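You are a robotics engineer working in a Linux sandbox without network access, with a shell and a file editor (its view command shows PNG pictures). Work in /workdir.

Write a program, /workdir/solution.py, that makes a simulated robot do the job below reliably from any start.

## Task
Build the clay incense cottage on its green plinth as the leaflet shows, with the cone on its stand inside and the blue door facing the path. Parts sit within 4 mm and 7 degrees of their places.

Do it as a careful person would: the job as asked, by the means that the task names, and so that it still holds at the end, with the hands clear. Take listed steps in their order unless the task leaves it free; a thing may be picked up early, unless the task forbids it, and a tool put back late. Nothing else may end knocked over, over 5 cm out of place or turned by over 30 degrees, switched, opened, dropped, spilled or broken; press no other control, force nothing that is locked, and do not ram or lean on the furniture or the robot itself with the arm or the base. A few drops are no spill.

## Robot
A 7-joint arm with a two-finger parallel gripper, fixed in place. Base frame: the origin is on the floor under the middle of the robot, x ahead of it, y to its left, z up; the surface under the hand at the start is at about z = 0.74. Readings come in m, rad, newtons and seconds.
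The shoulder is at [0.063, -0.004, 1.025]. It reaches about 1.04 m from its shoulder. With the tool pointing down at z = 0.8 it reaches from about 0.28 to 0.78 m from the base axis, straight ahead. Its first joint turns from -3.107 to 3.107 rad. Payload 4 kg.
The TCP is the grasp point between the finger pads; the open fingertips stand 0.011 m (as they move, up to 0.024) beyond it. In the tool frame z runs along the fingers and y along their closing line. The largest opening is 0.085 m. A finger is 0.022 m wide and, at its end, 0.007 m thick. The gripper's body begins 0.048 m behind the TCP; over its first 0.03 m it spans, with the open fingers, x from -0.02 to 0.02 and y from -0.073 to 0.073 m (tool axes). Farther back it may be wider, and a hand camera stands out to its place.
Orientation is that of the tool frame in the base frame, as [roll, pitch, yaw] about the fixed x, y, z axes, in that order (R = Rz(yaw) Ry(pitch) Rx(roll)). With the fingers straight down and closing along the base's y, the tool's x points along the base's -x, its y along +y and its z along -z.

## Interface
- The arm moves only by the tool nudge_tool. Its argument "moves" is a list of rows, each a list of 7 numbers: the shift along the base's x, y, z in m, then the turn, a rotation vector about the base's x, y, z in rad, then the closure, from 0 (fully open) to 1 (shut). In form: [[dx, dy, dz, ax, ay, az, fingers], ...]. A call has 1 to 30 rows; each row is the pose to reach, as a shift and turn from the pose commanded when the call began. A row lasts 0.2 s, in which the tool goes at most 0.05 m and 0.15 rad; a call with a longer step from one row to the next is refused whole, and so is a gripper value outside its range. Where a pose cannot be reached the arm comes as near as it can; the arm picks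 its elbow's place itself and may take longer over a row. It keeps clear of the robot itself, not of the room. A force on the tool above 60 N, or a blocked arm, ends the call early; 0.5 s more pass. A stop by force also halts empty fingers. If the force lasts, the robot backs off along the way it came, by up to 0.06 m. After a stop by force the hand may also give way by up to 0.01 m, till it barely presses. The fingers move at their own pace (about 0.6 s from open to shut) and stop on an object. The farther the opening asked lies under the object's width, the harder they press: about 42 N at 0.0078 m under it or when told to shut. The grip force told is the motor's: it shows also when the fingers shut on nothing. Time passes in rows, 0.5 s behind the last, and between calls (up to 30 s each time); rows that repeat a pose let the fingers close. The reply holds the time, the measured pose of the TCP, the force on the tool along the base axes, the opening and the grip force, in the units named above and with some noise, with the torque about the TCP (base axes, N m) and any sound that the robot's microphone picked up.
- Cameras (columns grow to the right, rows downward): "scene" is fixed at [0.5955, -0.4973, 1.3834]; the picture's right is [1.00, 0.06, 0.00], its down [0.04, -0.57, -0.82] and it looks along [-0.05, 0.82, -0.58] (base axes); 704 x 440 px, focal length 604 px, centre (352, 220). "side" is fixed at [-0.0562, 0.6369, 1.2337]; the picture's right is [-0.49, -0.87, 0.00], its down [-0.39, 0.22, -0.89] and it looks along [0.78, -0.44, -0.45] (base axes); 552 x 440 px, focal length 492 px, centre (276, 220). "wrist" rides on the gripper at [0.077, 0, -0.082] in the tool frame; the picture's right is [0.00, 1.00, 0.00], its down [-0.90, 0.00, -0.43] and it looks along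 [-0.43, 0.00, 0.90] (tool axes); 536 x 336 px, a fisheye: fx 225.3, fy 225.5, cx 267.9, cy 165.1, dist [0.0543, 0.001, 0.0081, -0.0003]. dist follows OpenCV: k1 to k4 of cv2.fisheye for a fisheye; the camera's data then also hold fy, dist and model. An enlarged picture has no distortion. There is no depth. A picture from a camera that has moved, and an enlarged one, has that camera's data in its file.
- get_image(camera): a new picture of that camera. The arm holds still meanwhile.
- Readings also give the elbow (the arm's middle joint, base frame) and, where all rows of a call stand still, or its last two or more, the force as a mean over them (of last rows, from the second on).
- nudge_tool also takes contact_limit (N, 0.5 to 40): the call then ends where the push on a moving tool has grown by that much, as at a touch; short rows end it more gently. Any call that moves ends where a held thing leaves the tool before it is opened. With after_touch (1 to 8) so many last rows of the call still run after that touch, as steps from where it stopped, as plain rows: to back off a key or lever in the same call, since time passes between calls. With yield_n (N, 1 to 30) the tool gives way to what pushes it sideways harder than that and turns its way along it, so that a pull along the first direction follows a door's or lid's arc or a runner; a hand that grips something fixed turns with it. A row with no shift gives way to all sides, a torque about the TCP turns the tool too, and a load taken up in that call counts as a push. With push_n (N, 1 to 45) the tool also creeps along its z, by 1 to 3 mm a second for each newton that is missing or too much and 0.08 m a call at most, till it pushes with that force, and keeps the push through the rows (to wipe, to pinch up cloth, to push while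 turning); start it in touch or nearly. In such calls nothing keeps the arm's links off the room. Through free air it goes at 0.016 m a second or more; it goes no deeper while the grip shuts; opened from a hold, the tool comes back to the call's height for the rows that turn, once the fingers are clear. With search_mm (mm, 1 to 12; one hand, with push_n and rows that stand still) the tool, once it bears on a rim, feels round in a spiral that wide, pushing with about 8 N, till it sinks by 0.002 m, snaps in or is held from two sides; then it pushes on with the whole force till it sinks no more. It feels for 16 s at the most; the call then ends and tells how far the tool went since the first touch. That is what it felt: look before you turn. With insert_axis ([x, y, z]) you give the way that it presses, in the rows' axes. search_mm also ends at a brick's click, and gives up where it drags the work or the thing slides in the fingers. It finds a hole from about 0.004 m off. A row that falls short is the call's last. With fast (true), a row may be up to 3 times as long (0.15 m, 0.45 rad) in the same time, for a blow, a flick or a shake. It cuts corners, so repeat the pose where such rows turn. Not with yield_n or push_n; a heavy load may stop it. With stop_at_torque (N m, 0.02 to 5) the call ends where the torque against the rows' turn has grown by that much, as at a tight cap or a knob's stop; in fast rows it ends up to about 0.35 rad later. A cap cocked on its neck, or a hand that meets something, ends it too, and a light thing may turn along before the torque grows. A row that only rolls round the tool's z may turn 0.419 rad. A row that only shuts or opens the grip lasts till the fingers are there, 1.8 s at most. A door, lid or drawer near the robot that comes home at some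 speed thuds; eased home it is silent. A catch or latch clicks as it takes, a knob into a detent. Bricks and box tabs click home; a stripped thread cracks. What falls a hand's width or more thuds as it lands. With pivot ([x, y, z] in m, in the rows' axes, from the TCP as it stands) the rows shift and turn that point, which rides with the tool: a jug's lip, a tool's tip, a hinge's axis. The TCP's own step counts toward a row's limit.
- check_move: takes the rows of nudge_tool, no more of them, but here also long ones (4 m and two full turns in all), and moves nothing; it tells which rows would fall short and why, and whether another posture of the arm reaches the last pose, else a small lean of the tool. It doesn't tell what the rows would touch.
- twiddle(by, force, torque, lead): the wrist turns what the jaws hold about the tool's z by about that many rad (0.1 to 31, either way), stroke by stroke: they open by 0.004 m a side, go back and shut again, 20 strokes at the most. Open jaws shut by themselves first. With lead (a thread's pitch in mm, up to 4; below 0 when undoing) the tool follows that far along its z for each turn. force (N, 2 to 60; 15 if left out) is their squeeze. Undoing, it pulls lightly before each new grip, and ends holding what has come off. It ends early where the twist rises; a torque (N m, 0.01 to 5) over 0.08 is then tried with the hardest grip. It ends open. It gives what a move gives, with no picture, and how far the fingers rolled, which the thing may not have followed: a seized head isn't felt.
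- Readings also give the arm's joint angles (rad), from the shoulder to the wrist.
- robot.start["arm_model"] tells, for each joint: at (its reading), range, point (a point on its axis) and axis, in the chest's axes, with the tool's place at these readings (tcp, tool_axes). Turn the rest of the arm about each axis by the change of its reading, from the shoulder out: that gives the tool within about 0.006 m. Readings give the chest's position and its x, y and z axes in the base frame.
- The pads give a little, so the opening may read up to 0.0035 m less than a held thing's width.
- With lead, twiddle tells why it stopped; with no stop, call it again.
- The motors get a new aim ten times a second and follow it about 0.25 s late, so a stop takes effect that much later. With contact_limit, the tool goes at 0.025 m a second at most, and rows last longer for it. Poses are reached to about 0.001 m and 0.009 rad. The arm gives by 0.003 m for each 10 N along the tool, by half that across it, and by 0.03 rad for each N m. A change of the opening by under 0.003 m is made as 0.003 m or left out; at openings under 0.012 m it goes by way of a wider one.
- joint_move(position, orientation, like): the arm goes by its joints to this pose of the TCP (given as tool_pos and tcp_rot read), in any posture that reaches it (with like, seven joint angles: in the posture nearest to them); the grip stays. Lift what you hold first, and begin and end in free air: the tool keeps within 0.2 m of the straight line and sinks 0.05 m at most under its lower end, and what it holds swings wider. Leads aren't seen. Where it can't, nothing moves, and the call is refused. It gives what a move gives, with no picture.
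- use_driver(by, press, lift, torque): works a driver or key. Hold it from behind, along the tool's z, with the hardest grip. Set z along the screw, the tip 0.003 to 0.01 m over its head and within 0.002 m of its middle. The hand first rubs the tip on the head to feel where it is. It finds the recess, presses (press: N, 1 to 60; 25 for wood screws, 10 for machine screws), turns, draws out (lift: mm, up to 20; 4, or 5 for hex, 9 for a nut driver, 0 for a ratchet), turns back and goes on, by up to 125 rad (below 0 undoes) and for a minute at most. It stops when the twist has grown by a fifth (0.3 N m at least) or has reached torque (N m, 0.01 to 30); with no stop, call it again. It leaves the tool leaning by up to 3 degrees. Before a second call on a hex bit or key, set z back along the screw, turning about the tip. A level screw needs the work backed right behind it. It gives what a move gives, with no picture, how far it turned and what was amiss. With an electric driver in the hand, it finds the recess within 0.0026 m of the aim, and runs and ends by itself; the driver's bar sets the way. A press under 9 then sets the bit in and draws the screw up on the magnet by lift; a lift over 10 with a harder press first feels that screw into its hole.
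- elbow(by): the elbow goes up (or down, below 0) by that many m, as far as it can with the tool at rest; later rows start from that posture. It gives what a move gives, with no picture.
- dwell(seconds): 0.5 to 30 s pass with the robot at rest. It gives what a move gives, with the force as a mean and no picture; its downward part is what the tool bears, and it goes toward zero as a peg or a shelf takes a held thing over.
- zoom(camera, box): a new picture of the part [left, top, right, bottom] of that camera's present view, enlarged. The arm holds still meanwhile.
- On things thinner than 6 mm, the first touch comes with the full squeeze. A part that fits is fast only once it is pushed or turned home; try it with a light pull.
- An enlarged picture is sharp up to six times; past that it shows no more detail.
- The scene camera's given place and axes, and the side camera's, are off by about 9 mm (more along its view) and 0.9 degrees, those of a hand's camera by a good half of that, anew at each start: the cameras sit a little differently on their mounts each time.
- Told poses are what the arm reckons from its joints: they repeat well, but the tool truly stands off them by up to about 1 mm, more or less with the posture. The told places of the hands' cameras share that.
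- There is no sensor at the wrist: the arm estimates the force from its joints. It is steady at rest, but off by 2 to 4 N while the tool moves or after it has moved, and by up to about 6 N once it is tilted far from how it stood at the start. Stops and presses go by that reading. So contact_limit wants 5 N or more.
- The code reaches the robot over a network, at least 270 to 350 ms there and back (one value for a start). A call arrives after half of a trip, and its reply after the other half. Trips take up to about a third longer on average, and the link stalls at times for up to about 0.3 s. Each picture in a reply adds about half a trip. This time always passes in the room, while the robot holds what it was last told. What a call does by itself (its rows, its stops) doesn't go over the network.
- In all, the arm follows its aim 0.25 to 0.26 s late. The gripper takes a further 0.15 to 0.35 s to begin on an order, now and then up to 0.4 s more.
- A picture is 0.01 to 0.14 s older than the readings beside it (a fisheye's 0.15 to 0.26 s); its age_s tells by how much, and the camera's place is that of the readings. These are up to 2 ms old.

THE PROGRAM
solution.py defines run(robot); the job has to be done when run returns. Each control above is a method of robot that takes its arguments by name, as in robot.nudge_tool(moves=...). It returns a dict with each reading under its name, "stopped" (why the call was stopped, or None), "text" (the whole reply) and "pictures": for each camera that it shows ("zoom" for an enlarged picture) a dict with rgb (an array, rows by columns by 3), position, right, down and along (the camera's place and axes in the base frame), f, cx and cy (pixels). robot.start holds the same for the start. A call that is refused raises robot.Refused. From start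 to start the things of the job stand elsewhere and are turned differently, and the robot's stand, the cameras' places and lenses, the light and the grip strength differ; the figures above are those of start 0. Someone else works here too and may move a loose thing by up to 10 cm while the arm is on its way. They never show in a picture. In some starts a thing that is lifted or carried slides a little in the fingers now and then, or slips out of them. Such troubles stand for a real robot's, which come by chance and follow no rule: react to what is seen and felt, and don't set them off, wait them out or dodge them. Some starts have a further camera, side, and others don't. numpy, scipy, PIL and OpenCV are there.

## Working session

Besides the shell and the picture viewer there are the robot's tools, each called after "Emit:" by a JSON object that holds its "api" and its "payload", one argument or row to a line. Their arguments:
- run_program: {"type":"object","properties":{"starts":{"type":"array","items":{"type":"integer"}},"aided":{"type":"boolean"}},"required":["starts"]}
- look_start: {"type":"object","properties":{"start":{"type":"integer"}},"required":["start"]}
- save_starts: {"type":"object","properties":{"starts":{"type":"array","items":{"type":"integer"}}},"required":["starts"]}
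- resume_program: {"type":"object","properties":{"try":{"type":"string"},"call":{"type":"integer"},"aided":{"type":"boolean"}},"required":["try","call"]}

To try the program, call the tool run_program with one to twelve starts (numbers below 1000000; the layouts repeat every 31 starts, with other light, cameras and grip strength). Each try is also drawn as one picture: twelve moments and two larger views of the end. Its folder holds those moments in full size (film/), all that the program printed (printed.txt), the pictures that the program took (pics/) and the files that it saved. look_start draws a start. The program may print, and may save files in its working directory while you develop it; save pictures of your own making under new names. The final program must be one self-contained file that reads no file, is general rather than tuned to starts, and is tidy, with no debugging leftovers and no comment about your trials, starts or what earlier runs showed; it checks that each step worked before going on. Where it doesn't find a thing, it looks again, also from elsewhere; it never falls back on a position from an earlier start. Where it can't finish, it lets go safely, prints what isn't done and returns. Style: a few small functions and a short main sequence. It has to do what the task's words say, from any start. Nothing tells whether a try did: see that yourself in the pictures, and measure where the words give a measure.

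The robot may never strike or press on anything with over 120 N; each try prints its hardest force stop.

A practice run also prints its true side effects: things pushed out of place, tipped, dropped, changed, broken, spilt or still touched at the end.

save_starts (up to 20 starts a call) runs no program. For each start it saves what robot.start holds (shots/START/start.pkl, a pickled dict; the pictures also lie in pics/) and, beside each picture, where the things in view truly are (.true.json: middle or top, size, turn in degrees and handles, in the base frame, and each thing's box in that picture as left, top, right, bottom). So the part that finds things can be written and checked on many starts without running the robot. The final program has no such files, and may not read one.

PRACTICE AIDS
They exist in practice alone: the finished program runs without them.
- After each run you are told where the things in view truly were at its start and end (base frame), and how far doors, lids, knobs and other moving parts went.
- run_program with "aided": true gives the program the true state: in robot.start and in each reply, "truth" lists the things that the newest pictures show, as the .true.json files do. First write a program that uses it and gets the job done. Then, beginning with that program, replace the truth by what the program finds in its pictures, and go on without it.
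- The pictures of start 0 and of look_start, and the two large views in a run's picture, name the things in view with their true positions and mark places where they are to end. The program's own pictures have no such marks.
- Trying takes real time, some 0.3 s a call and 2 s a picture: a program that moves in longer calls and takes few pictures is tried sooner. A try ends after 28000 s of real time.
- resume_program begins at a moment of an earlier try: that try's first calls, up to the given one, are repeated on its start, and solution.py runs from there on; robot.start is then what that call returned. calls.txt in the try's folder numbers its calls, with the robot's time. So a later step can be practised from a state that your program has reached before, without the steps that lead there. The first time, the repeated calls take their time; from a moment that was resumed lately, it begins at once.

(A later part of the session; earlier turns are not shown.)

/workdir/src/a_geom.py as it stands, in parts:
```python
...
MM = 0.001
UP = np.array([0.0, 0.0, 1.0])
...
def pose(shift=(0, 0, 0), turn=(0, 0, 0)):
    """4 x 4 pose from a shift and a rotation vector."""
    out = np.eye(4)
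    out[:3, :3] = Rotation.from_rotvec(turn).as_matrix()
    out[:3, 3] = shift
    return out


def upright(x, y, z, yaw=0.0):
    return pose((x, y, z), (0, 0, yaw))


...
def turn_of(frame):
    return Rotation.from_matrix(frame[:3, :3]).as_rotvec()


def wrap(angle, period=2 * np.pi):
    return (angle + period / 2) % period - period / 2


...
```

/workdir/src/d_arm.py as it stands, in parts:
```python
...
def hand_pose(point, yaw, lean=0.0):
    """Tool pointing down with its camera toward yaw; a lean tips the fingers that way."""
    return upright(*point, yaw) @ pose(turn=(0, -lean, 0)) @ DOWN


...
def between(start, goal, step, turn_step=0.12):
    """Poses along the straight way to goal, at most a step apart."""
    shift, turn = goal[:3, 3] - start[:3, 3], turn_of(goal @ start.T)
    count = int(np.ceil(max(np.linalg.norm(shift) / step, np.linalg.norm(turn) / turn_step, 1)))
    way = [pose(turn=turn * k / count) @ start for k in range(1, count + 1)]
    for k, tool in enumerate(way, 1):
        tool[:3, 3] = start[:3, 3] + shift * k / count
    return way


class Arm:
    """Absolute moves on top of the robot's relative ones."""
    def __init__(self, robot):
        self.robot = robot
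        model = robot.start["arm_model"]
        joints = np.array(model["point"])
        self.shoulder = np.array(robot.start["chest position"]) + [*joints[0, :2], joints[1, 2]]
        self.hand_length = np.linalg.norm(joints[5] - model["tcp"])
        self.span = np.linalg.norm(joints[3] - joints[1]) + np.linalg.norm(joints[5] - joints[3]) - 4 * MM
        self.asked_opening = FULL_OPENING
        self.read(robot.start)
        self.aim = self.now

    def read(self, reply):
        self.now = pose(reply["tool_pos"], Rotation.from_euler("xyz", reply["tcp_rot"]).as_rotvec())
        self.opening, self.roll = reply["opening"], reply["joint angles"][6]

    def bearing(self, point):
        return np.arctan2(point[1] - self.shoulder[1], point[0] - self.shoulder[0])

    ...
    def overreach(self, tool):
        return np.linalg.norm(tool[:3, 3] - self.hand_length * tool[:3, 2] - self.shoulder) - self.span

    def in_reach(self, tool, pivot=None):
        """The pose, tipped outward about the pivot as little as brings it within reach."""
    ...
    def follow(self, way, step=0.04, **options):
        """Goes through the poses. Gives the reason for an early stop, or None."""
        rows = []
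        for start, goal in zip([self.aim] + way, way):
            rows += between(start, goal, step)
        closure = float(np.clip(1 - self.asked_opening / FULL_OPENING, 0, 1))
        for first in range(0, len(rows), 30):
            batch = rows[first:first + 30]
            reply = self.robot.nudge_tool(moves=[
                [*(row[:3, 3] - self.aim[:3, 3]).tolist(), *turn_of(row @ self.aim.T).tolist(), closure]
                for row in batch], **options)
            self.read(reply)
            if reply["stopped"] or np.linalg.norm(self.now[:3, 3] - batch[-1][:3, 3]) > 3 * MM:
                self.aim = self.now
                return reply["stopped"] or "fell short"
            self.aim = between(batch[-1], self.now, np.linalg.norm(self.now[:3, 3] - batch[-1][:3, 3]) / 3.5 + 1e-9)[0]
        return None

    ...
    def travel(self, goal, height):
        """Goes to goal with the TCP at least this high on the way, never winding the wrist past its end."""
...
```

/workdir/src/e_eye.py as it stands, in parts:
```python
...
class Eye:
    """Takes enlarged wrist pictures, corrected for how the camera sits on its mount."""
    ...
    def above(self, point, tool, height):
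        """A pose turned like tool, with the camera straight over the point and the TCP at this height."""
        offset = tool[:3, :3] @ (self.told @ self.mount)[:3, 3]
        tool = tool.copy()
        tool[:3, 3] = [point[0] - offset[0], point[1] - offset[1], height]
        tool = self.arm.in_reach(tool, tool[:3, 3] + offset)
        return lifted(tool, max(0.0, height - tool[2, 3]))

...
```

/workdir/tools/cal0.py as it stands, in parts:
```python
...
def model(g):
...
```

```bash
cd /workdir; ls runs/008_start0 | head -30; cat runs/008_start0/printed.txt | head -150; head -80 runs/008_start0/calls.txt
```

```text
calls.txt
film
film.png
log.pkl
pics
printed.txt
solution.py
fell short
None
None
None
fell short
cal [0.662  0.3181 0.7563] [0.     0.     0.6697] 0.97 [ 0.0027 -0.0022  0.0068] [-0.0009 -0.0003  0.0007]
== stand lean 0.0 twists 0.1118203165284597 -0.07795377271940218
found [-0.1127 -0.5185  0.    ] 0.9941860465116279
None
grip 0.0317 [-1.9873 -0.7815  1.    ]
None
None
plinth [-0.1141  0.421   0.    ] 0.9873417721518988
None
  peck (0, 0) [ 0.8 -0.8 12.9] [ 0.4 -0.   0.8] stopped in row 6: the force on
placed [-0.0286 -0.585  -2.4603] -0.18937996924921097 0.9941176470588236
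== cone lean 0.0 twists -0.013894407545255838 -0.07885846518905781
found [-0.9091  0.0411  0.    ] 0.9868421052631579
None
grip 0.0152 [ 0.0091 -0.5411 -0.3   ]
None
None
on [0.2169 0.185  0.    ] 0.993006993006993
None
  peck (0, 0) [ 1.4 -1.1 10. ] [ 0.5 -1.1  3. ] stopped in row 5: the force on
placed [ 0.8557 -0.949   3.6642] 0.8395639849190041 0.9866666666666667
== post lean 0.30000000000000004 twists 0.5466835449467977 0.28952496935785366
found [-0.4992  1.8356  0.    ] 0.9815950920245399
fell short
grip 0.0 [-15.3098  -7.2047  25.5989]
None
None
plinth [0.0985 0.8804 0.    ] 0.9940828402366864
None
  peck (0, 0) [ 0.8 -1.7 12.5] [-0.3 -1.3 -8.3] None
placed [0. 0. 0.] -4.614489277120554e-16 0.0
== post lean 0.0 twists 0.4362691846401576 0.143218063259285
found [-0.924  0.585  0.   ] 0.9880239520958084
None
grip 0.0201 [-0.076 -0.185 -0.4  ]
None
None
plinth [0.067  1.0849 0.    ] 0.9934640522875817
None
  peck (0, 0) [-2.8 -0.4 12.8] [-2.5 -0.7 12. ] stopped in row 3: the force on
  peck (0.7, 0) [-0.6 -0.6 12.9] [-0.6  0.9  0.7] stopped in row 6: the force on
placed [-0.1089 -0.0361 -3.2776] 0.07365502826006806 0.845679012345679
== post lean 0.1 twists -0.2981533409231414 0.2292312674622483
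found [-0.6099  0.8552  0.    ] 0.9397590361445783
None
grip 0.0205 [ 0.569   1.0254 -0.0808]
None
None
plinth [-0.2792  0.0187  0.    ] 0.989247311827957
None
  peck (0, 0) [ 3.4 -4.5 12.7] [ 3.1 -2.9 11.7] stopped in row 3: the force on
  peck (0.7, 0) [ 2.  -1.3 12.6] [ 0.6 -0.4 -0.3] stopped in row 6: the force on
placed [-1.2139 -1.9027 -2.989 ] 0.24145508197720275 0.9024390243902439
== post lean 0.0 twists 0.25427420190576866 0.1265004410975208
found [-0.2182  0.088   0.    ] 0.9506172839506173
None
grip 0.0201 [-0.2818  0.112   0.1   ]
None
None
plinth [0.3019 0.9744 0.    ] 0.9791666666666666
fell short
  peck (0, 0) [ 0.1 -3.6 13.2] [ 0.3 -2.2 11.9] stopped in row 4: the force on
  peck (0.7, 0) [ 0.9  0.2 12.8] [ 0.6 -0.8  1.2] stopped in row 6: the force on
placed [ 0.515  -0.2934 -3.3503] -0.14262591925299148 0.8571428571428571
== round wall lean 0.0 twists 0.1531075401795694 0.13434427925744297
found [-0.0491 -0.1714  0.    ] 0.9637681159420289
None
grip 0.0059 [-0.0509 -0.0286 -0.3   ]
None
None
post [-41.141   34.4102 -10.    ] 0.3137254901960784
post [ 40.6328  33.7258 -10.    ] 0.43478260869565216
None
  peck (0, 0) [-0.7 -0.3 72.9] [-1.2  0.4  3.3] stopped in row 17: the force o
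placed [ 0.5543 -0.3213 -0.8862] 0.19691806315853083 0.9847328244274809
== square wall lean 0.0 twists -0.08965287761075036 -1.374947648879071
found [-0.4756 -0.313   0.    ] 0.9818181818181818
None
grip 0.0059 [-0.3244 -0.087   0.    ]
None
None
post [-41.925  -33.0905 -10.    ] 0.0
post [-40.8508  33.3638 -10.    ] 0.35185185185185186
None
  peck (0, 0) [  9.  -11.9  75.2] [  7.6 -11.2   4.1] stopped in row 17: the force o
placed [-22.7864   3.1502 104.581 ] 1.8783440827616107 0.4461538461538462
== square wall lean 0.0 twists 0.0731503151921844 -1.3975813799623789
found [ 0.6799 -0.3183  0.    ] 0.5897435897435898
None
grip 0.0059 [-0.4799 -0.1817  0.    ]
None
fell short
post [ 42.0246 -32.3648 -10.    ] 0.40789473684210525
post [ 42.5848  33.6293 -10.    ] 0.5185185185185185
fell short
  peck (0, 0) [-46.6 -24.3  90.7] [-33.2 -21.6  84.4] fell short
  peck (0.7, 0) [-25.5 -18.8  82.9] [-14.1 -16.1  77.5] fell short
  peck (-0.7, 0) [ -7.3 -12.8  77.3] [ -5.6 -11.9  77.4] stopped in row 3: the force on
  peck (0, 0.7) [-2.6 -8.3 76.9] [-2.8 -7.1 76.9] stopped in row 3: the force on
  peck (0, -0.7) [ 0.1 -5.2 76. ] [ 1.3 -3.3 76.1] stopped in row 4: the force on
  peck (1.4, 0) [ 1.1 -3.  75.6] [ 1.5 -1.8 75.6] stopped in row 3: the force on
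  peck (-1.4, 0) [ 1.  -1.5 75.6] [-0.6 -0.3 75.5] stopped in row 4: the force on
  peck (1, 1) [-1.2  0.5 75.1] [-0.9  1.2 75. ] stopped in row 3: the force on
  peck (-1, 1) [-1.5  0.7 75.3] [-1.3  0.6 75.4] stopped in row 3: the force on
  peck (-1, -1) [-0.5  0.2 75.2] [-0.1 -0.1 75.3] stopped in row 3: the force on
  peck (1, -1) [ 0.9 -0.6 75.2] [ 1.1 -1.3 75.3] stopped in row 3: the force on
  peck (0, 1.4) [-0.3 -1.2 75.3] [-0.2 -0.3 75.2] stopped in row 3: the force on
  peck (0, -1.4) [-0.1 -0.6 75.1] [-0.1 -1.2 75.3] stopped in row 3: the force on
placed [37.1448 -0.2299 -7.2314] 1.3486613934382325 0.1724137931034483
== door wall lean 0.0 twists -0.009016981460368001 0.23245285380204628
found [ 6.3131 -2.3729  0.    ] 0.9931972789115646
None
grip 0.0059 [ 0.1869 -0.0271  0.9   ]
None
None
post [-41.925  -33.0905 -10.    ] 0.0
post [ 44.9106 -32.2806 -10.    ] 0.0945945945945946
fell short
  peck (0, 0) [-4.4  7.1 72.2] [-2.5  8.  27.7] stopped in row 12: the force o
placed [26.6605  3.459  94.961 ] 5.5114658242632935 0.22
== roof lean 0.2 twists 0.2621780842522652 -1.480946757387113
found [-0.6838 -0.3926  0.    ] 0.9797297297297297
None
grip 0.0281 [-0.2985 -0.2464  0.2831]
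None
fell short
post [-41.925  -33.0905 -10.    ] 0.0
post [-45.3231  37.6411 -10.    ] 0.057971014492753624
post [ 42.8095 -32.2465 -10.    ] 0.0
post [ 42.9957  33.2806 -10.    ] 0.3230769230769231
fell short
  peck (0, 0) [ 3.9  5.4 14.8] [ 4.4  4.7 14.2] stopped in row 2: the force on
  peck (0.7, 0) [ 6.5  1.6 12.6] [ 6.7  1.6 13.1] stopped in row 1: the force on
  peck (-0.7, 0) [ 1.8  2.2 11.3] [1.9 2.4 8.2] stopped in row 3: the force on
  peck (0, 0.7) [ 2.1  0.5 11.1] [1.2 1.7 6.9] stopped in row 4: the force on
  peck (0, -0.7) [ 0.6 -1.6 10.6] [ 0.2 -1.2  7.2] stopped in row 4: the force on
  peck (1.4, 0) [ 1.7 -0.6  9.6] [1.8 0.6 6.6] stopped in row 4: the force on
  peck (-1.4, 0) [-0.5 -1.1  9.5] [-1.3  1.1  6.6] stopped in row 4: the force on
  peck (1, 1) [ 0.9 -1.6 10.6] [ 0.7 -0.1  6.4] stopped in row 5: the force on
  peck (-1, 1) [-0.6  0.8 10.8] [-0.2  1.9  6.6] stopped in row 4: the force on
  peck (-1, -1) [-1.  -2.  10.7] [-1.1 -1.   6.7] stopped in row 5: the force on
  peck (1, -1) [ 1.7 -2.  10.4] [ 1.  -0.2  6.2] stopped in row 5: the force on
  peck (0, 1.4) [ 0.3 -0.   9.7] [0.5 1.4 6.8] stopped in row 5: the force on
  peck (0, -1.4) [ 0.9 -3.1 10.4] [-0.3 -1.5  7. ] stopped in row 4: the force on
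placed [-0.8476  0.06    3.0362] -0.2824860399066493 0.3103448275862069
1 3.3 s nudge_tool
2 3.6 s zoom
3 8.1 s nudge_tool
4 8.3 s zoom
5 10.5 s nudge_tool
6 10.8 s zoom
7 12.6 s nudge_tool
8 12.9 s zoom
9 15.3 s nudge_tool
10 15.6 s zoom
11 18.8 s nudge_tool
12 19.1 s zoom
13 21.8 s nudge_tool
14 26.8 s nudge_tool
15 28.5 s nudge_tool
16 28.8 s zoom
17 30.9 s nudge_tool
18 34.3 s nudge_tool
19 34.6 s zoom
20 36.7 s nudge_tool
21 37.0 s zoom
22 38.4 s nudge_tool
23 40.4 s nudge_tool
24 40.7 s zoom
25 42.2 s nudge_tool
26 43.9 s nudge_tool
27 45.7 s nudge_tool
28 46.0 s zoom
29 48.8 s nudge_tool
30 49.1 s zoom
31 51.0 s nudge_tool
32 53.0 s nudge_tool
33 54.5 s nudge_tool
34 54.7 s zoom
35 56.3 s nudge_tool
36 58.9 s nudge_tool
37 59.2 s zoom
38 61.4 s nudge_tool
39 61.7 s zoom
40 63.0 s nudge_tool
41 64.9 s nudge_tool
42 65.2 s zoom
43 66.8 s nudge_tool
44 68.3 s nudge_tool
45 70.2 s nudge_tool
46 70.4 s zoom
47 73.6 s nudge_tool
48 73.8 s zoom
49 75.2 s nudge_tool
50 77.4 s nudge_tool
51 79.3 s nudge_tool
52 79.6 s zoom
53 81.1 s nudge_tool
54 84.7 s nudge_tool
55 85.0 s zoom
56 86.8 s nudge_tool
57 87.0 s zoom
58 88.2 s nudge_tool
59 90.2 s nudge_tool
60 90.5 s zoom
61 92.2 s nudge_tool
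62 93.8 s nudge_tool
63 94.8 s nudge_tool
64 95.1 s zoom
65 97.1 s nudge_tool
66 97.4 s zoom
67 99.0 s nudge_tool
68 101.0 s nudge_tool
69 102.6 s nudge_tool
70 102.9 s zoom
71 104.4 s nudge_tool
72 106.4 s nudge_tool
73 106.7 s zoom
74 108.9 s nudge_tool
75 109.2 s zoom
76 110.5 s nudge_tool
77 112.0 s nudge_tool
78 113.0 s nudge_tool
79 115.0 s nudge_tool
80 115.3 s zoom
```

```bash
cd /workdir; cat > src/z_mov.py <<'EOF'

np.set_printoptions(precision=2,suppress=True,linewidth=200)
def run(robot):
    arm=Arm(robot); eye=Eye(robot,arm)
    T=list(robot.start['truth'])
    def P(t): return upright(*t['centre'][:2],t['foot_top_z'][0],np.radians(t['yaw']))
    def get(n): return [P(t) for t in T if n in t['name']]
    plinth=get('plinth')[0]@pose((0,.01,.018))
    first=[True]
    def follow(way,step=.04,**options):
        rows=[]
        for start, goal in zip([arm.aim] + way, way):
            rows += between(start, goal, step)
        for f in range(0,len(rows),30):
            batch=rows[f:f+30]
            reply=robot.nudge_tool(moves=[[*(row[:3, 3] - arm.aim[:3, 3]).tolist(), *turn_of(row @ arm.aim.T).tolist(), 0] for row in batch], **options)
            arm.read(reply); arm.aim=batch[-1]
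            print(len(batch),'t %.1f'%reply['clock'],'err',(arm.now[:3,3]-arm.aim[:3,3])*1000,turn_of(arm.now@arm.aim.T)*1000,'over %.1f'%(1000*arm.overreach(arm.aim)),np.array(reply['joint angles']),reply['stopped'])
            if first[0] or np.linalg.norm(arm.now[:3,3]-arm.aim[:3,3])>.003: print('   ',reply['text'][:600].replace('\n',' | '))
            first[0]=False
    arm.follow=follow
    b=arm.bearing(plinth[:3,3]); s=np.sign(arm.roll)
    for tw,lean,h in ((1.6*s,0,.88),(0,0,.87),(0,.5,.88),(0,.3,1.0),(-1.6*s,0,.88)):
        print('--',tw,lean,h)
        arm.travel(eye.above(plinth[:3,3],hand_pose((0,0,0),b+tw,lean),h),.87)
        for k in range(3): follow([arm.aim])
    for p in get('post'):
        print('-- post',p[:3,3])
        arm.travel(arm.in_reach(hand_pose(p[:3,3]+UP*.13,arm.bearing(p[:3,3]),0)),.87)
        for k in range(3): follow([arm.aim])
EOF
cat src/a_geom.py src/b_shapes.py src/c_see.py src/d_arm.py src/e_eye.py src/z_mov.py > solution.py
```

```text
(no output)
```

Emit:
{"api": "run_program", "payload": {
  "starts": [0],
  "aided": true
}}

```text
start 0: the program ran to its end; ended at 55 s after 36 calls; force stops 0; side effects: none; picture: runs/009_start0/film.png
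truly, at the start (base frame, m): cottage plinth middle [0.669, 0.311, 0.75], turned 38.0 degrees; grooved post middle [0.843, 0.018, 0.78], turned -61.0 degrees; grooved post middle [0.538, 0.213, 0.78], turned 139.0 degrees; grooved post middle [0.606, 0.416, 0.78], turned -159.0 degrees; grooved post middle [0.499, 0.155, 0.78], turned -56.0 degrees; square window wall middle [0.371, 0.415, 0.778], turned 48.0 degrees; door wall middle [0.402, 0.387, 0.778], turned 48.0 degrees; square window wall middle [0.433, 0.358, 0.778], turned 48.0 degrees; round window wall middle [0.464, 0.33, 0.778], turned 48.0 degrees; incense stand middle [0.583, 0.481, 0.752], turned -56.0 degrees; incense cone middle [0.426, 0.236, 0.755], turned -88.0 degrees; cottage roof middle [0.802, 0.161, 0.779], turned -64.0 degrees; cottage chimney middle [0.512, 0.434, 0.755], turned -65.0 degrees; slotted drying block middle [0.418, 0.373, 0.749], turned -42.0 degrees
truly, at the end (base frame, m): cottage plinth middle [0.669, 0.311, 0.75], turned 38.0 degrees; grooved post middle [0.843, 0.018, 0.78], turned -61.0 degrees; grooved post middle [0.538, 0.213, 0.78], turned 139.0 degrees; grooved post middle [0.606, 0.416, 0.78], turned -159.0 degrees; grooved post middle [0.499, 0.155, 0.78], turned -56.0 degrees; square window wall middle [0.371, 0.415, 0.778], turned 48.0 degrees; door wall middle [0.402, 0.387, 0.778], turned 48.0 degrees; square window wall middle [0.433, 0.358, 0.778], turned 48.0 degrees; round window wall middle [0.464, 0.33, 0.778], turned 48.0 degrees; incense stand middle [0.583, 0.481, 0.752], turned -56.0 degrees; incense cone middle [0.426, 0.236, 0.755], turned -88.0 degrees; cottage roof middle [0.802, 0.161, 0.779], turned -64.0 degrees; cottage chimney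 middle [0.512, 0.434, 0.755], turned -65.0 degrees; slotted drying block middle [0.418, 0.373, 0.749], turned -42.0 degrees
0, 0.0, 0.0], [0.0, 1.0, 0.0], [0.0, 0.0, 1.0]]
-- post [0.5  0.15 0.74]
8 t 51.6 err [-157.4   80.1  106.4] [ 52.24  63.59 772.91] over -242.4 [ 1.45  0.42  1.04  1.77 -0.33  1.28  0.84] None
    clock: 51.6 | tool_pos: [0.3416, 0.2351, 0.9764] | tcp_rot: [-3.103, 0.112, 1.147] | wrist_force: [1.0, 0.4, 0.9] | wrist_torque: [-0.05, 0.28, -0.12] | opening: 0.0851 | grip_force: 0.1 | joint angles: [1.445, 0.422, 1.045, 1.772, -0.332, 1.281, 0.841] | elbow: [0.0911, 0.1749, 1.4059] | joints allow a turn about the tool's z of: [4.712, -2.443] | chest position: [-0.0001, 0.0001, 1.0249] | chest axes: [[1.0, 0.0, 0.0], [0.0, 1.0, 0.0], [0.0, 0.0, 1.0]]
1 t 52.6 err [-157.1   80.4  106.3] [ 51.71  64.2  772.84] over -242.4 [ 1.44  0.42  1.04  1.77 -0.33  1.28  0.84] None
    clock: 52.6 | tool_pos: [0.3419, 0.2354, 0.9763] | tcp_rot: [-3.103, 0.113, 1.147] | wrist_force: [0.8, 0.2, 0.9] | mean force: [0.98, 0.2, 0.98] | wrist_torque: [-0.03, 0.24, -0.11] | opening: 0.0851 | grip_force: 0.0 | joint angles: [1.443, 0.424, 1.045, 1.768, -0.332, 1.283, 0.841] | elbow: [0.0909, 0.1761, 1.4059] | joints allow a turn about the tool's z of: [4.712, -2.443] | chest position: [-0.0001, 0.0001, 1.0249] | chest axes: [[1.0, 0.0, 0.0], [0.0, 1.0, 0.0], [0.0, 0.0, 1.0]]
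1 t 53.6 err [-157.1   80.4  106.4] [ 51.72  64.19 772.84] over -242.4 [ 1.44  0.42  1.04  1.77 -0.33  1.28  0.84] None
    clock: 53.6 | tool_pos: [0.3419, 0.2354, 0.9764] | tcp_rot: [-3.103, 0.113, 1.147] | wrist_force: [0.9, 0.0, 1.1] | mean force: [0.95, 0.17, 1.05] | wrist_torque: [0.01, 0.26, -0.13] | opening: 0.0851 | grip_force: 0.1 | joint angles: [1.443, 0.424, 1.045, 1.768, -0.332, 1.283, 0.841] | elbow: [0.0909, 0.1761, 1.4059] | joints allow a turn about the tool's z of: [4.712, -2.443] | chest position: [-0.0001, 0.0001, 1.0249] | chest axes: [[1.0, 0.0, 0.0], [0.0, 1.0, 0.0], [0.0, 0.0, 1.0]]
1 t 54.6 err [-157.1   80.4  106.4] [ 51.72  64.19 772.84] over -242.4 [ 1.44  0.42  1.04  1.77 -0.33  1.28  0.84] None
    clock: 54.6 | tool_pos: [0.3419, 0.2354, 0.9764] | tcp_rot: [-3.103, 0.113, 1.147] | wrist_force: [0.8, 0.1, 1.0] | mean force: [0.94, 0.18, 1.03] | wrist_torque: [0.0, 0.26, -0.13] | opening: 0.0851 | grip_force: 0.1 | joint angles: [1.443, 0.424, 1.045, 1.768, -0.332, 1.283, 0.841] | elbow: [0.0909, 0.1761, 1.4059] | joints allow a turn about the tool's z of: [4.712, -2.443] | chest position: [-0.0001, 0.0001, 1.0249] | chest axes: [[1.0, 0.0, 0.0], [0.0, 1.0, 0.0], [0.0, 0.0, 1.0]]
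```

```bash
cd /workdir; cut -c1-420 runs/009_start0/printed.txt | head -50
```

```text
-- 1.6 0 0.88
10 t 3.3 err [-19.13   2.85  12.  ] [-59.8   53.87 102.53] over -19.7 [ 0.44  1.31  0.23  0.05 -0.12  1.92  1.84] None
    clock: 3.3 | tool_pos: [0.6812, 0.2555, 0.892] | tcp_rot: [-2.981, 0.061, 2.245] | wrist_force: [0.2, -0.1, 2.4] | wrist_torque: [0.05, 0.22, -0.11] | opening: 0.0851 | grip_force: 0.2 | joint angles: [0.438, 1.311, 0.229, 0.047, -0.122, 1.923, 1.841] | elbow: [0.431, 0.168, 1.132] | out of reach, approached as far as the arm can: row 10 (row 10: joint 4 at its end (1 is at the shoulder); short by 0.022 m and 0.0
1 t 4.3 err [-19.13   2.85  12.3 ] [-59.38  53.33 102.61] over -19.7 [ 0.44  1.31  0.23  0.05 -0.12  1.92  1.84] None
    clock: 4.3 | tool_pos: [0.6812, 0.2555, 0.8923] | tcp_rot: [-2.982, 0.061, 2.245] | wrist_force: [0.3, 0.0, 2.3] | mean force: [0.27, 0.06, 2.27] | wrist_torque: [0.03, 0.24, -0.11] | opening: 0.0851 | grip_force: 0.0 | joint angles: [0.438, 1.311, 0.229, 0.047, -0.122, 1.923, 1.841] | elbow: [0.431, 0.168, 1.132] | joints allow a turn about the tool's z of: [4.887, -1.222] | chest position: [-0.0001, 0.0001, 1.0
1 t 5.3 err [-19.13   2.85  12.1 ] [-59.79  53.85 102.53] over -19.7 [ 0.44  1.31  0.23  0.05 -0.12  1.92  1.84] None
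    clock: 5.3 | tool_pos: [0.6812, 0.2555, 0.8921] | tcp_rot: [-2.981, 0.061, 2.245] | wrist_force: [0.3, 0.2, 2.1] | mean force: [0.27, 0.04, 2.28] | wrist_torque: [0.0, 0.25, -0.11] | opening: 0.0851 | grip_force: 0.2 | joint angles: [0.438, 1.311, 0.229, 0.047, -0.122, 1.923, 1.841] | elbow: [0.431, 0.168, 1.132] | joints allow a turn about the tool's z of: [4.887, -1.222] | chest position: [-0.0001, 0.0001, 1.02
1 t 6.3 err [-19.13   2.95  12.2 ] [-59.8   53.83 102.55] over -19.7 [ 0.44  1.31  0.23  0.05 -0.12  1.92  1.84] None
    clock: 6.3 | tool_pos: [0.6812, 0.2556, 0.8922] | tcp_rot: [-2.981, 0.061, 2.245] | wrist_force: [0.1, 0.1, 2.2] | mean force: [0.28, 0.04, 2.24] | wrist_torque: [0.01, 0.22, -0.1] | opening: 0.0851 | grip_force: 0.1 | joint angles: [0.438, 1.311, 0.229, 0.047, -0.122, 1.923, 1.841] | elbow: [0.431, 0.168, 1.132] | joints allow a turn about the tool's z of: [4.887, -1.222] | chest position: [-0.0001, 0.0001, 1.02
-- 0 0 0.87
15 t 10.1 err [-18.65   2.85  12.  ] [-97.79 181.26 227.79] over -105.5 [ 0.65  1.12  0.39  0.58 -0.21  1.79  0.35] None
    clock: 10.1 | tool_pos: [0.5769, 0.2862, 0.882] | tcp_rot: [3.112, 0.346, 0.777] | wrist_force: [-0.6, 1.6, 0.6] | wrist_torque: [-0.21, 0.14, 0.0] | opening: 0.0851 | grip_force: 0.2 | joint angles: [0.653, 1.122, 0.391, 0.581, -0.209, 1.792, 0.349] | elbow: [0.3653, 0.2259, 1.2049] | joints allow a turn about the tool's z of: [3.665, -2.793] | chest position: [-0.0001, 0.0001, 1.0249] | chest axes: [[1.0, 0.0, 
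1 t 11.1 err [-18.45   2.75  12.2 ] [-97.09 181.68 228.6 ] over -105.5 [ 0.65  1.12  0.39  0.58 -0.21  1.79  0.35] None
    clock: 11.1 | tool_pos: [0.5771, 0.2861, 0.8822] | tcp_rot: [3.113, 0.346, 0.778] | wrist_force: [-0.7, 1.5, 0.7] | mean force: [-0.69, 1.51, 0.81] | wrist_torque: [-0.18, 0.11, 0.0] | opening: 0.0851 | grip_force: 0.1 | joint angles: [0.653, 1.122, 0.389, 0.579, -0.209, 1.792, 0.351] | elbow: [0.366, 0.226, 1.205] | joints allow a turn about the tool's z of: [3.665, -2.793] | chest position: [-0.0001, 0.0001, 1.
1 t 12.1 err [-18.45   2.75  12.2 ] [-97.09 181.68 228.6 ] over -105.5 [ 0.65  1.12  0.39  0.58 -0.21  1.79  0.35] None
    clock: 12.1 | tool_pos: [0.5771, 0.2861, 0.8822] | tcp_rot: [3.113, 0.346, 0.778] | wrist_force: [-0.5, 1.6, 0.7] | mean force: [-0.7, 1.5, 0.8] | wrist_torque: [-0.22, 0.14, -0.01] | opening: 0.0851 | grip_force: 0.1 | joint angles: [0.653, 1.122, 0.389, 0.579, -0.209, 1.792, 0.351] | elbow: [0.366, 0.226, 1.205] | joints allow a turn about the tool's z of: [3.665, -2.793] | chest position: [-0.0001, 0.0001, 1.0
1 t 13.1 err [-18.45   2.75  12.2 ] [-97.09 181.68 228.6 ] over -105.5 [ 0.65  1.12  0.39  0.58 -0.21  1.79  0.35] None
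    clock: 13.1 | tool_pos: [0.5771, 0.2861, 0.8822] | tcp_rot: [3.113, 0.346, 0.778] | wrist_force: [-0.5, 1.6, 0.9] | mean force: [-0.69, 1.5, 0.79] | wrist_torque: [-0.18, 0.13, -0.02] | opening: 0.0851 | grip_force: 0.1 | joint angles: [0.653, 1.122, 0.389, 0.579, -0.209, 1.792, 0.351] | elbow: [0.366, 0.226, 1.205] | joints allow a turn about the tool's z of: [3.665, -2.793] | chest position: [-0.0001, 0.0001, 1
-- 0 0.5 0.88
5 t 14.9 err [-19.02   3.05  12.1 ] [-216.    238.1   190.41] over -197.5 [ 0.7   0.98  0.43  0.81 -0.25  1.44  0.37] None
    clock: 14.9 | tool_pos: [0.6191, 0.3089, 0.8921] | tcp_rot: [3.054, 0.077, 0.771] | wrist_force: [0.7, 0.2, 0.6] | wrist_torque: [-0.02, 0.24, 0.05] | opening: 0.0851 | grip_force: 0.0 | joint angles: [0.7, 0.984, 0.431, 0.813, -0.25, 1.438, 0.372] | elbow: [0.3331, 0.222, 1.255] | joints allow a turn about the tool's z of: [3.665, -2.967] | chest position: [-0.0001, 0.0001, 1.0249] | chest axes: [[1.0, 0.0, 0.0]
1 t 15.9 err [-19.02   2.85  11.9 ] [-215.99  238.15  190.36] over -197.5 [ 0.7   0.98  0.43  0.81 -0.25  1.44  0.37] None
    clock: 15.9 | tool_pos: [0.6191, 0.3087, 0.8919] | tcp_rot: [3.054, 0.077, 0.771] | wrist_force: [0.7, 0.8, 0.8] | mean force: [0.76, 0.78, 0.87] | wrist_torque: [-0.09, 0.27, 0.05] | opening: 0.0851 | grip_force: 0.1 | joint angles: [0.7, 0.984, 0.431, 0.815, -0.25, 1.436, 0.372] | elbow: [0.3329, 0.2219, 1.2561] | joints allow a turn about the tool's z of: [3.665, -2.967] | chest position: [-0.0001, 0.0001, 1.0
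1 t 16.9 err [-19.02   2.85  11.8 ] [-216.01  238.17  190.36] over -197.5 [ 0.7   0.98  0.43  0.81 -0.25  1.44  0.37] None
    clock: 16.9 | tool_pos: [0.6191, 0.3087, 0.8918] | tcp_rot: [3.054, 0.077, 0.771] | wrist_force: [0.6, 1.0, 1.1] | mean force: [0.74, 0.81, 0.87] | wrist_torque: [-0.11, 0.25, 0.05] | opening: 0.0851 | grip_force: 0.0 | joint angles: [0.7, 0.984, 0.431, 0.815, -0.25, 1.438, 0.372] | elbow: [0.333, 0.222, 1.2548] | joints allow a turn about the tool's z of: [3.665, -2.967] | chest position: [-0.0001, 0.0001, 1.024
1 t 17.9 err [-19.02   2.85  11.8 ] [-216.01  238.17  190.36] over -197.5 [ 0.7   0.98  0.43  0.81 -0.25  1.44  0.37] None
    clock: 17.9 | tool_pos: [0.6191, 0.3087, 0.8918] | tcp_rot: [3.054, 0.077, 0.771] | wrist_force: [0.6, 0.9, 0.8] | mean force: [0.71, 0.81, 0.91] | wrist_torque: [-0.11, 0.25, 0.05] | opening: 0.0851 | grip_force: 0.0 | joint angles: [0.7, 0.984, 0.431, 0.815, -0.25, 1.438, 0.372] | elbow: [0.333, 0.222, 1.2548] | joints allow a turn about the tool's z of: [3.665, -2.967] | chest position: [-0.0001, 0.0001, 1.024
-- 0 0.3 1.0
4 t 19.5 err [-18.22   2.38  12.  ] [-153.9   190.51  206.66] over -132.8 [ 0.65  0.93  0.42  0.52 -0.23  1.81  0.35] None
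    clock: 19.5 | tool_pos: [0.6015, 0.2985, 1.012] | tcp_rot: [3.068, 0.119, 0.766] | wrist_force: [0.9, 0.0, -0.2] | wrist_torque: [0.09, 0.46, -0.1] | opening: 0.0851 | grip_force: 0.0 | joint angles: [0.651, 0.932, 0.419, 0.524, -0.225, 1.808, 0.349] | elbow: [0.333, 0.201, 1.274] | joints allow a turn about the tool's z of: [3.491, -2.793] | chest position: [-0.0001, 0.0001, 1.0249] | chest axes: [[1.0, 0.0, 0.0
1 t 20.5 err [-18.12   2.68  11.5 ] [-154.41  191.11  206.68] over -132.8 [ 0.65  0.94  0.42  0.52 -0.23  1.81  0.35] None
    clock: 20.5 | tool_pos: [0.6016, 0.2988, 1.0115] | tcp_rot: [3.068, 0.12, 0.766] | wrist_force: [0.5, 0.5, 0.5] | mean force: [0.58, 0.26, 0.53] | wrist_torque: [-0.05, 0.35, -0.08] | opening: 0.0851 | grip_force: 0.1 | joint angles: [0.651, 0.935, 0.419, 0.518, -0.225, 1.812, 0.347] | elbow: [0.334, 0.201, 1.2729] | joints allow a turn about the tool's z of: [3.491, -2.793] | chest position: [-0.0001, 0.0001, 1.
1 t 21.5 err [-18.22   2.68  11.5 ] [-154.42  191.09  206.7 ] over -132.8 [ 0.65  0.94  0.42  0.52 -0.23  1.81  0.35] None
    clock: 21.5 | tool_pos: [0.6015, 0.2988, 1.0115] | tcp_rot: [3.068, 0.12, 0.766] | wrist_force: [0.5, 0.2, 0.4] | mean force: [0.49, 0.28, 0.53] | wrist_torque: [-0.01, 0.36, -0.08] | opening: 0.0851 | grip_force: 0.0 | joint angles: [0.651, 0.935, 0.419, 0.518, -0.225, 1.812, 0.347] | elbow: [0.334, 0.201, 1.2729] | joints allow a turn about the tool's z of: [3.491, -2.793] | chest position: [-0.0001, 0.0001, 1.
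1 t 22.5 err [-18.12   2.68  11.5 ] [-154.41  191.11  206.68] over -132.8 [ 0.65  0.94  0.42  0.52 -0.23  1.81  0.35] None
    clock: 22.5 | tool_pos: [0.6016, 0.2988, 1.0115] | tcp_rot: [3.068, 0.12, 0.766] | wrist_force: [0.6, 0.2, 0.5] | mean force: [0.5, 0.29, 0.58] | wrist_torque: [-0.02, 0.36, -0.08] | opening: 0.0851 | grip_force: 0.0 | joint angles: [0.651, 0.935, 0.419, 0.518, -0.225, 1.812, 0.347] | elbow: [0.334, 0.201, 1.2729] | joints allow a turn about the tool's z of: [3.491, -2.793] | chest position: [-0.0001, 0.0001, 1.0
-- -1.6 0 0.88
17 t 24.6 err [-26.49 -66.68 102.  ] [ 316.75  298.92 1406.63] over -24.2 [ 0.58  1.15  0.24  0.12 -0.15  2.05 -0.03] None
    clock: 24.6 | tool_pos: [0.6028, 0.3205, 0.982] | tcp_rot: [3.058, 0.176, 0.477] | wrist_force: [1.1, 0.5, 0.4] | wrist_torque: [0.12, 0.39, -0.04] | opening: 0.0851 | grip_force: 0.1 | joint angles: [0.578, 1.154, 0.239, 0.119, -0.148, 2.053, -0.033] | elbow: [0.386, 0.206, 1.1942] | out of reach, approached as far as the arm can: row 5 (row 5: joint 6 at its end (1 is at the shoulder); short by 0.007 m and 0.07
1 t 25.6 err [-26.59 -66.68 101.9 ] [ 316.71  298.91 1406.65] over -24.2 [ 0.58  1.15  0.24  0.12 -0.15  2.05 -0.03] None
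    clock: 25.6 | tool_pos: [0.6027, 0.3205, 0.9819] | tcp_rot: [3.058, 0.176, 0.477] | wrist_force: [1.1, 0.6, 0.0] | mean force: [0.99, 0.45, 0.27] | wrist_torque: [0.09, 0.39, -0.05] | opening: 0.0851 | grip_force: 0.0 | joint angles: [0.578, 1.154, 0.239, 0.119, -0.15, 2.051, -0.033] | elbow: [0.386, 0.206, 1.1942] | joints allow a turn about the tool's z of: [2.967, -3.142] | chest position: [-0.0001, 0.0001, 1.
1 t 26.6 err [-26.59 -66.68 102.  ] [ 316.73  298.9  1406.66] over -24.2 [ 0.58  1.15  0.24  0.12 -0.15  2.05 -0.03] None
    clock: 26.6 | tool_pos: [0.6027, 0.3205, 0.982] | tcp_rot: [3.058, 0.176, 0.477] | wrist_force: [1.3, 0.4, 0.3] | mean force: [1.01, 0.48, 0.26] | wrist_torque: [0.13, 0.42, -0.05] | opening: 0.0851 | grip_force: 0.1 | joint angles: [0.578, 1.154, 0.239, 0.119, -0.15, 2.051, -0.033] | elbow: [0.386, 0.206, 1.1942] | joints allow a turn about the tool's z of: [2.967, -3.142] | chest position: [-0.0001, 0.0001, 1.0
1 t 27.6 err [-26.59 -66.68 102.  ] [ 316.73  298.9  1406.66] over -24.2 [ 0.58  1.15  0.24  0.12 -0.15  2.05 -0.03] None
    clock: 27.6 | tool_pos: [0.6027, 0.3205, 0.982] | tcp_rot: [3.058, 0.176, 0.477] | wrist_force: [1.3, 0.4, 0.2] | mean force: [1.01, 0.44, 0.23] | wrist_torque: [0.13, 0.41, -0.04] | opening: 0.0851 | grip_force: 0.1 | joint angles: [0.578, 1.154, 0.239, 0.119, -0.15, 2.051, -0.033] | elbow: [0.386, 0.206, 1.1942] | joints allow a turn about the tool's z of: [2.967, -3.142] | chest position: [-0.0001, 0.0001, 1.0
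-- post [0.84 0.02 0.74]
12 t 33.8 err [-140.4  128.3  106.5] [ 60.62 122.14 737.7 ] over 3.5 [ 0.26  1.19  1.    0.02 -0.95  2.03  0.64] None
    clock: 33.8 | tool_pos: [0.7026, 0.1463, 0.9765] | tcp_rot: [-3.117, 0.098, 0.861] | wrist_force: [0.8, 0.7, -0.7] | wrist_torque: [-0.16, 0.36, -0.07] | opening: 0.0851 | grip_force: 0.1 | joint angles: [0.257, 1.19, 1.002, 0.021, -0.953, 2.033, 0.639] | elbow: [0.4419, 0.0911, 1.1759] | out of reach, approached as far as the arm can: row 6 (row 6: joint 4, 6 at its end (1 is at the shoulder); short by 0.012 m a
1 t 34.8 err [-140.4  128.3  106.5] [ 60.62 122.14 737.7 ] over 3.5 [ 0.26  1.19  1.    0.02 -0.95  2.03  0.64] None
    clock: 34.8 | tool_pos: [0.7026, 0.1463, 0.9765] | tcp_rot: [-3.117, 0.098, 0.861] | wrist_force: [1.0, 0.8, -0.9] | mean force: [0.91, 0.65, -0.73] | wrist_torque: [-0.19, 0.39, -0.07] | opening: 0.0851 | grip_force: 0.1 | joint angles: [0.255, 1.19, 1.002, 0.021, -0.953, 2.033, 0.639] | elbow: [0.4419, 0.0911, 1.1759] | joints allow a turn about the tool's z of: [3.665, -2.269] | chest position: [-0.0001, 0.000
```

```bash
cd /workdir; python3 -c "
import pickle,numpy as np
np.set_printoptions(precision=4,suppress=True)
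for s in (0,1,2,33):
    d=pickle.load(open(f'shots/{s}/start.pkl','rb'))
    m=d['arm_model']
    print(s,d['chest position'],d['chest axes'],d['tool_pos'],d['tcp_rot'])
    for k,v in m.items(): print(k,np.array(v))
print(d.keys())
print(d['text'])
"; grep -o 'out of reach[^|]*' runs/009_start0/printed.txt
```

```text
0 [-0.0001, 0.0001, 1.0249] [[1.0, 0.0, 0.0], [0.0, 1.0, 0.0], [0.0, 0.0, 1.0]] [0.4201, 0.3034, 1.0732] [-3.14, 0.0, -3.142]
at [ 0.6828  0.3868 -0.0234  1.2856  0.0091  1.4704  2.4363]
range [[-3.0543  3.0543]
 [-2.1991  2.1991]
 [-3.0543  3.0543]
 [ 0.0349  2.5307]
 [-3.0543  3.0543]
 [-2.042   2.042 ]
 [-3.0543  3.0543]]
point [[ 0.06    0.     -0.1284]
 [ 0.0634 -0.0042  0.    ]
 [ 0.129   0.041   0.1948]
 [ 0.1864  0.0959  0.3897]
 [ 0.3402  0.2351  0.3687]
 [ 0.4203  0.3036  0.3579]
 [ 0.4201  0.3036  0.1905]]
axis [[ 0.      0.      1.    ]
 [-0.6309  0.7758  0.    ]
 [-0.2927 -0.238  -0.9261]
 [-0.6475  0.762   0.0088]
 [-0.7575 -0.6449  0.1013]
 [-0.6482  0.7615 -0.0003]
 [ 0.0007  0.001   1.    ]]
slides [False False False False False False False]
tcp [0.42   0.3034 0.0484]
tool_axes [[-1.      0.0001  0.0007]
 [ 0.0001  1.     -0.001 ]
 [-0.0007 -0.001  -1.    ]]
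1 [-0.0002, -0.0, 1.0248] [[1.0, 0.0, 0.0], [0.0, 1.0, 0.0], [0.0, 0.0, 1.0]] [0.0778, 0.3682, 1.0857] [-3.142, -0.002, -3.14]
at [ 1.5165  0.1377 -0.0021  1.5809 -0.0009  1.4235  1.6251]
range [[-3.0543  3.0543]
 [-2.1991  2.1991]
 [-3.0543  3.0543]
 [ 0.0349  2.5307]
 [-3.0543  3.0543]
 [-2.042   2.042 ]
 [-3.0543  3.0543]]
point [[ 0.06    0.     -0.1284]
 [ 0.0654 -0.0003  0.    ]
 [ 0.0733  0.0282  0.2084]
 [ 0.0685  0.0574  0.4168]
 [ 0.0729  0.2636  0.3861]
 [ 0.0782  0.3682  0.3705]
 [ 0.0778  0.3681  0.203 ]]
axis [[ 0.      0.      1.    ]
 [-0.9985  0.0543  0.    ]
 [-0.0075 -0.1371 -0.9905]
 [-0.9986  0.0523  0.0003]
 [-0.0517 -0.9877  0.1473]
 [-0.9986  0.0524  0.0011]
 [ 0.0011  0.0006  1.    ]]
slides [False False False False False False False]
tcp [0.0777 0.3681 0.061 ]
tool_axes [[-1.     -0.0018  0.0011]
 [-0.0018  1.     -0.0006]
 [-0.0011 -0.0006 -1.    ]]
2 [-0.0001, -0.0002, 1.0249] [[1.0, 0.0, 0.0], [0.0, 1.0, 0.0], [0.0, 0.0, 1.0]] [0.4641, 0.2107, 1.0058] [3.141, 0.002, 3.14]
at [ 0.0656  0.4576 -0.6309  1.4942  0.2765  1.2783  2.4131]
range [[-3.0543  3.0543]
 [-2.1991  2.1991]
 [-3.0543  3.0543]
 [ 0.0349  2.5307]
 [-3.0543  3.0543]
 [-2.042   2.042 ]
 [-3.0543  3.0543]]
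point [[ 0.06    0.     -0.1284]
 [ 0.0603 -0.0054  0.    ]
 [ 0.1535 -0.0056  0.1887]
 [ 0.2425  0.0054  0.3791]
 [ 0.3881  0.1429  0.321 ]
 [ 0.4638  0.2105  0.2906]
 [ 0.464   0.2107  0.1231]]
axis [[ 0.      0.      1.    ]
 [-0.0655  0.9979  0.    ]
 [-0.4408 -0.0289 -0.8971]
 [-0.581   0.7711  0.2606]
 [-0.716  -0.6364  0.287 ]
 [-0.6645  0.7473 -0.0009]
 [-0.0017 -0.0003  1.    ]]
slides [False False False False False False False]
tcp [ 0.4642  0.2107 -0.0189]
tool_axes [[-1.      0.0016 -0.0017]
 [ 0.0016  1.      0.0003]
 [ 0.0017  0.0003 -1.    ]]
33 [-0.0, 0.0, 1.0249] [[1.0, 0.0, 0.0], [0.0, 1.0, 0.0], [0.0, 0.0, 1.0]] [0.2683, 0.3736, 0.9949] [3.141, 0.0, 3.141]
at [ 1.0488  0.3304 -0.0147  1.6266  0.0049  1.1842  2.0775]
range [[-3.0543  3.0543]
 [-2.1991  2.1991]
 [-3.0543  3.0543]
 [ 0.0349  2.5307]
 [-3.0543  3.0543]
 [-2.042   2.042 ]
 [-3.0543  3.0543]]
point [[ 0.06    0.     -0.1284]
 [ 0.0647 -0.0027  0.    ]
 [ 0.1042  0.0533  0.199 ]
 [ 0.1327  0.1155  0.398 ]
 [ 0.2208  0.2875  0.3195]
 [ 0.2682  0.3734  0.2796]
 [ 0.2681  0.3735  0.1122]]
axis [[ 0.      0.      1.    ]
 [-0.8668  0.4987  0.    ]
 [-0.1618 -0.2812 -0.9459]
 [-0.8736  0.4867  0.0047]
 [-0.4493 -0.8101  0.3767]
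 [-0.8745  0.4851  0.0001]
 [ 0.     -0.0004  1.    ]]
slides [False False False False False False False]
tcp [ 0.2681  0.3736 -0.0299]
tool_axes [[-1.     -0.0003  0.    ]
 [-0.0003  1.      0.0004]
 [ 0.      0.0004 -1.    ]]
dict_keys(['stopped', 'text', 'clock', 'tool_pos', 'tcp_rot', 'wrist_force', 'wrist_torque', 'opening', 'grip_force', 'joint angles', 'elbow', 'chest position', 'chest axes', 'pictures', 'arm_model'])
clock: 0.0
tool_pos: [0.2683, 0.3736, 0.9949]
tcp_rot: [3.141, 0.0, 3.141]
wrist_force: [0.0, 0.0, 0.0]
wrist_torque: [0.0, 0.0, 0.0]
opening: 0.0853
grip_force: 0.0
joint angles: [1.049, 0.33, -0.014, 1.627, 0.005, 1.183, 2.077]
elbow: [0.1331, 0.116, 1.423]
chest position: [-0.0, 0.0, 1.0249]
chest axes: [[1.0, 0.0, 0.0], [0.0, 1.0, 0.0], [0.0, 0.0, 1.0]]
out of reach, approached as far as the arm can: row 10 (row 10: joint 4 at its end (1 is at the shoulder); short by 0.022 m and 0.052 rad) 
out of reach, approached as far as the arm can: row 5 (row 5: joint 6 at its end (1 is at the shoulder); short by 0.007 m and 0.07 rad) 
out of reach, approached as far as the arm can: row 6 (row 6: joint 4, 6 at its end (1 is at the shoulder); short by 0.012 m and 0.017 rad) 
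out of reach, approached as far as the arm can: row 5 (row 5: joint 6 at its end (1 is at the shoulder); short by 0.015 m and 0.017 rad) 
```

```bash
cd /workdir; python3 - <<'EOF'
import re
s=open('src/a_geom.py').read()
s=s.replace('''def wrap(angle''','''def turn_between(start, goal):
    """The rotation vector, in base axes, that turns start into goal."""
    return Rotation.from_matrix(goal[:3, :3] @ start[:3, :3].T).as_rotvec()


def wrap(angle''')
open('src/a_geom.py','w').write(s)
s=open('src/d_arm.py').read()
s=s.replace("turn_of(goal @ start.T)","turn_between(start, goal)").replace("turn_of(row @ self.aim.T)","turn_between(self.aim, row)")
s=s.replace('''        self.span = np.linalg.norm(joints[3] - joints[1]) + np.linalg.norm(joints[5] - joints[3]) - 4 * MM
''','''        self.upper, self.lower = np.linalg.norm(joints[[3, 5]] - joints[[1, 3]], axis=1)
        self.bend_limit = model["range"][5][1] - 0.05
''')
s=s.replace('''        return np.linalg.norm(tool[:3, 3] - self.hand_length * tool[:3, 2] - self.shoulder) - self.span
''','''        """Above 0 where the elbow would have to be straight or the wrist bent to its end; in m."""
        wrist = tool[:3, 3] - self.hand_length * tool[:3, 2] - self.shoulder
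        distance = np.linalg.norm(wrist)
        cosine = (self.lower ** 2 + distance ** 2 - self.upper ** 2) / (2 * self.lower * distance)
        slope = np.arcsin(wrist[2] / distance) - np.arccos(np.clip(cosine, -1, 1))
        forearm = np.r_[np.cos(slope) * wrist[:2] / np.hypot(*wrist[:2]), np.sin(slope)]
        bend = np.arccos(np.clip(forearm @ tool[:3, 2], -1, 1))
        return max(distance - self.upper - self.lower + 7 * MM, 0.1 * (bend - self.bend_limit))
''')
open('src/d_arm.py','w').write(s)
s=open('src/z_mov.py').read()
s=s.replace("turn_of(row @ arm.aim.T)","turn_between(arm.aim,row)").replace("turn_of(arm.now@arm.aim.T)","turn_between(arm.aim,arm.now)").replace("range(3)","range(1)").replace("[:600]","[300:600]")
open('src/z_mov.py','w').write(s)
EOF
cat src/a_geom.py src/b_shapes.py src/c_see.py src/d_arm.py src/e_eye.py src/z_mov.py > solution.py
python3 - <<'EOF'
import json,glob
import numpy as np
z=[]
for f in glob.glob('/workdir/shots/*/pics/*scene.true.json'):
    d=json.load(open(f))
    L=d if isinstance(d,list) else d.get('things',d)
    for t in L:
        if 'plinth' in t['name']: z.append(t['foot_top_z'])
print(np.unique(np.array(z),axis=0))
EOF
```

```text
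[[0.74 0.76]]
```

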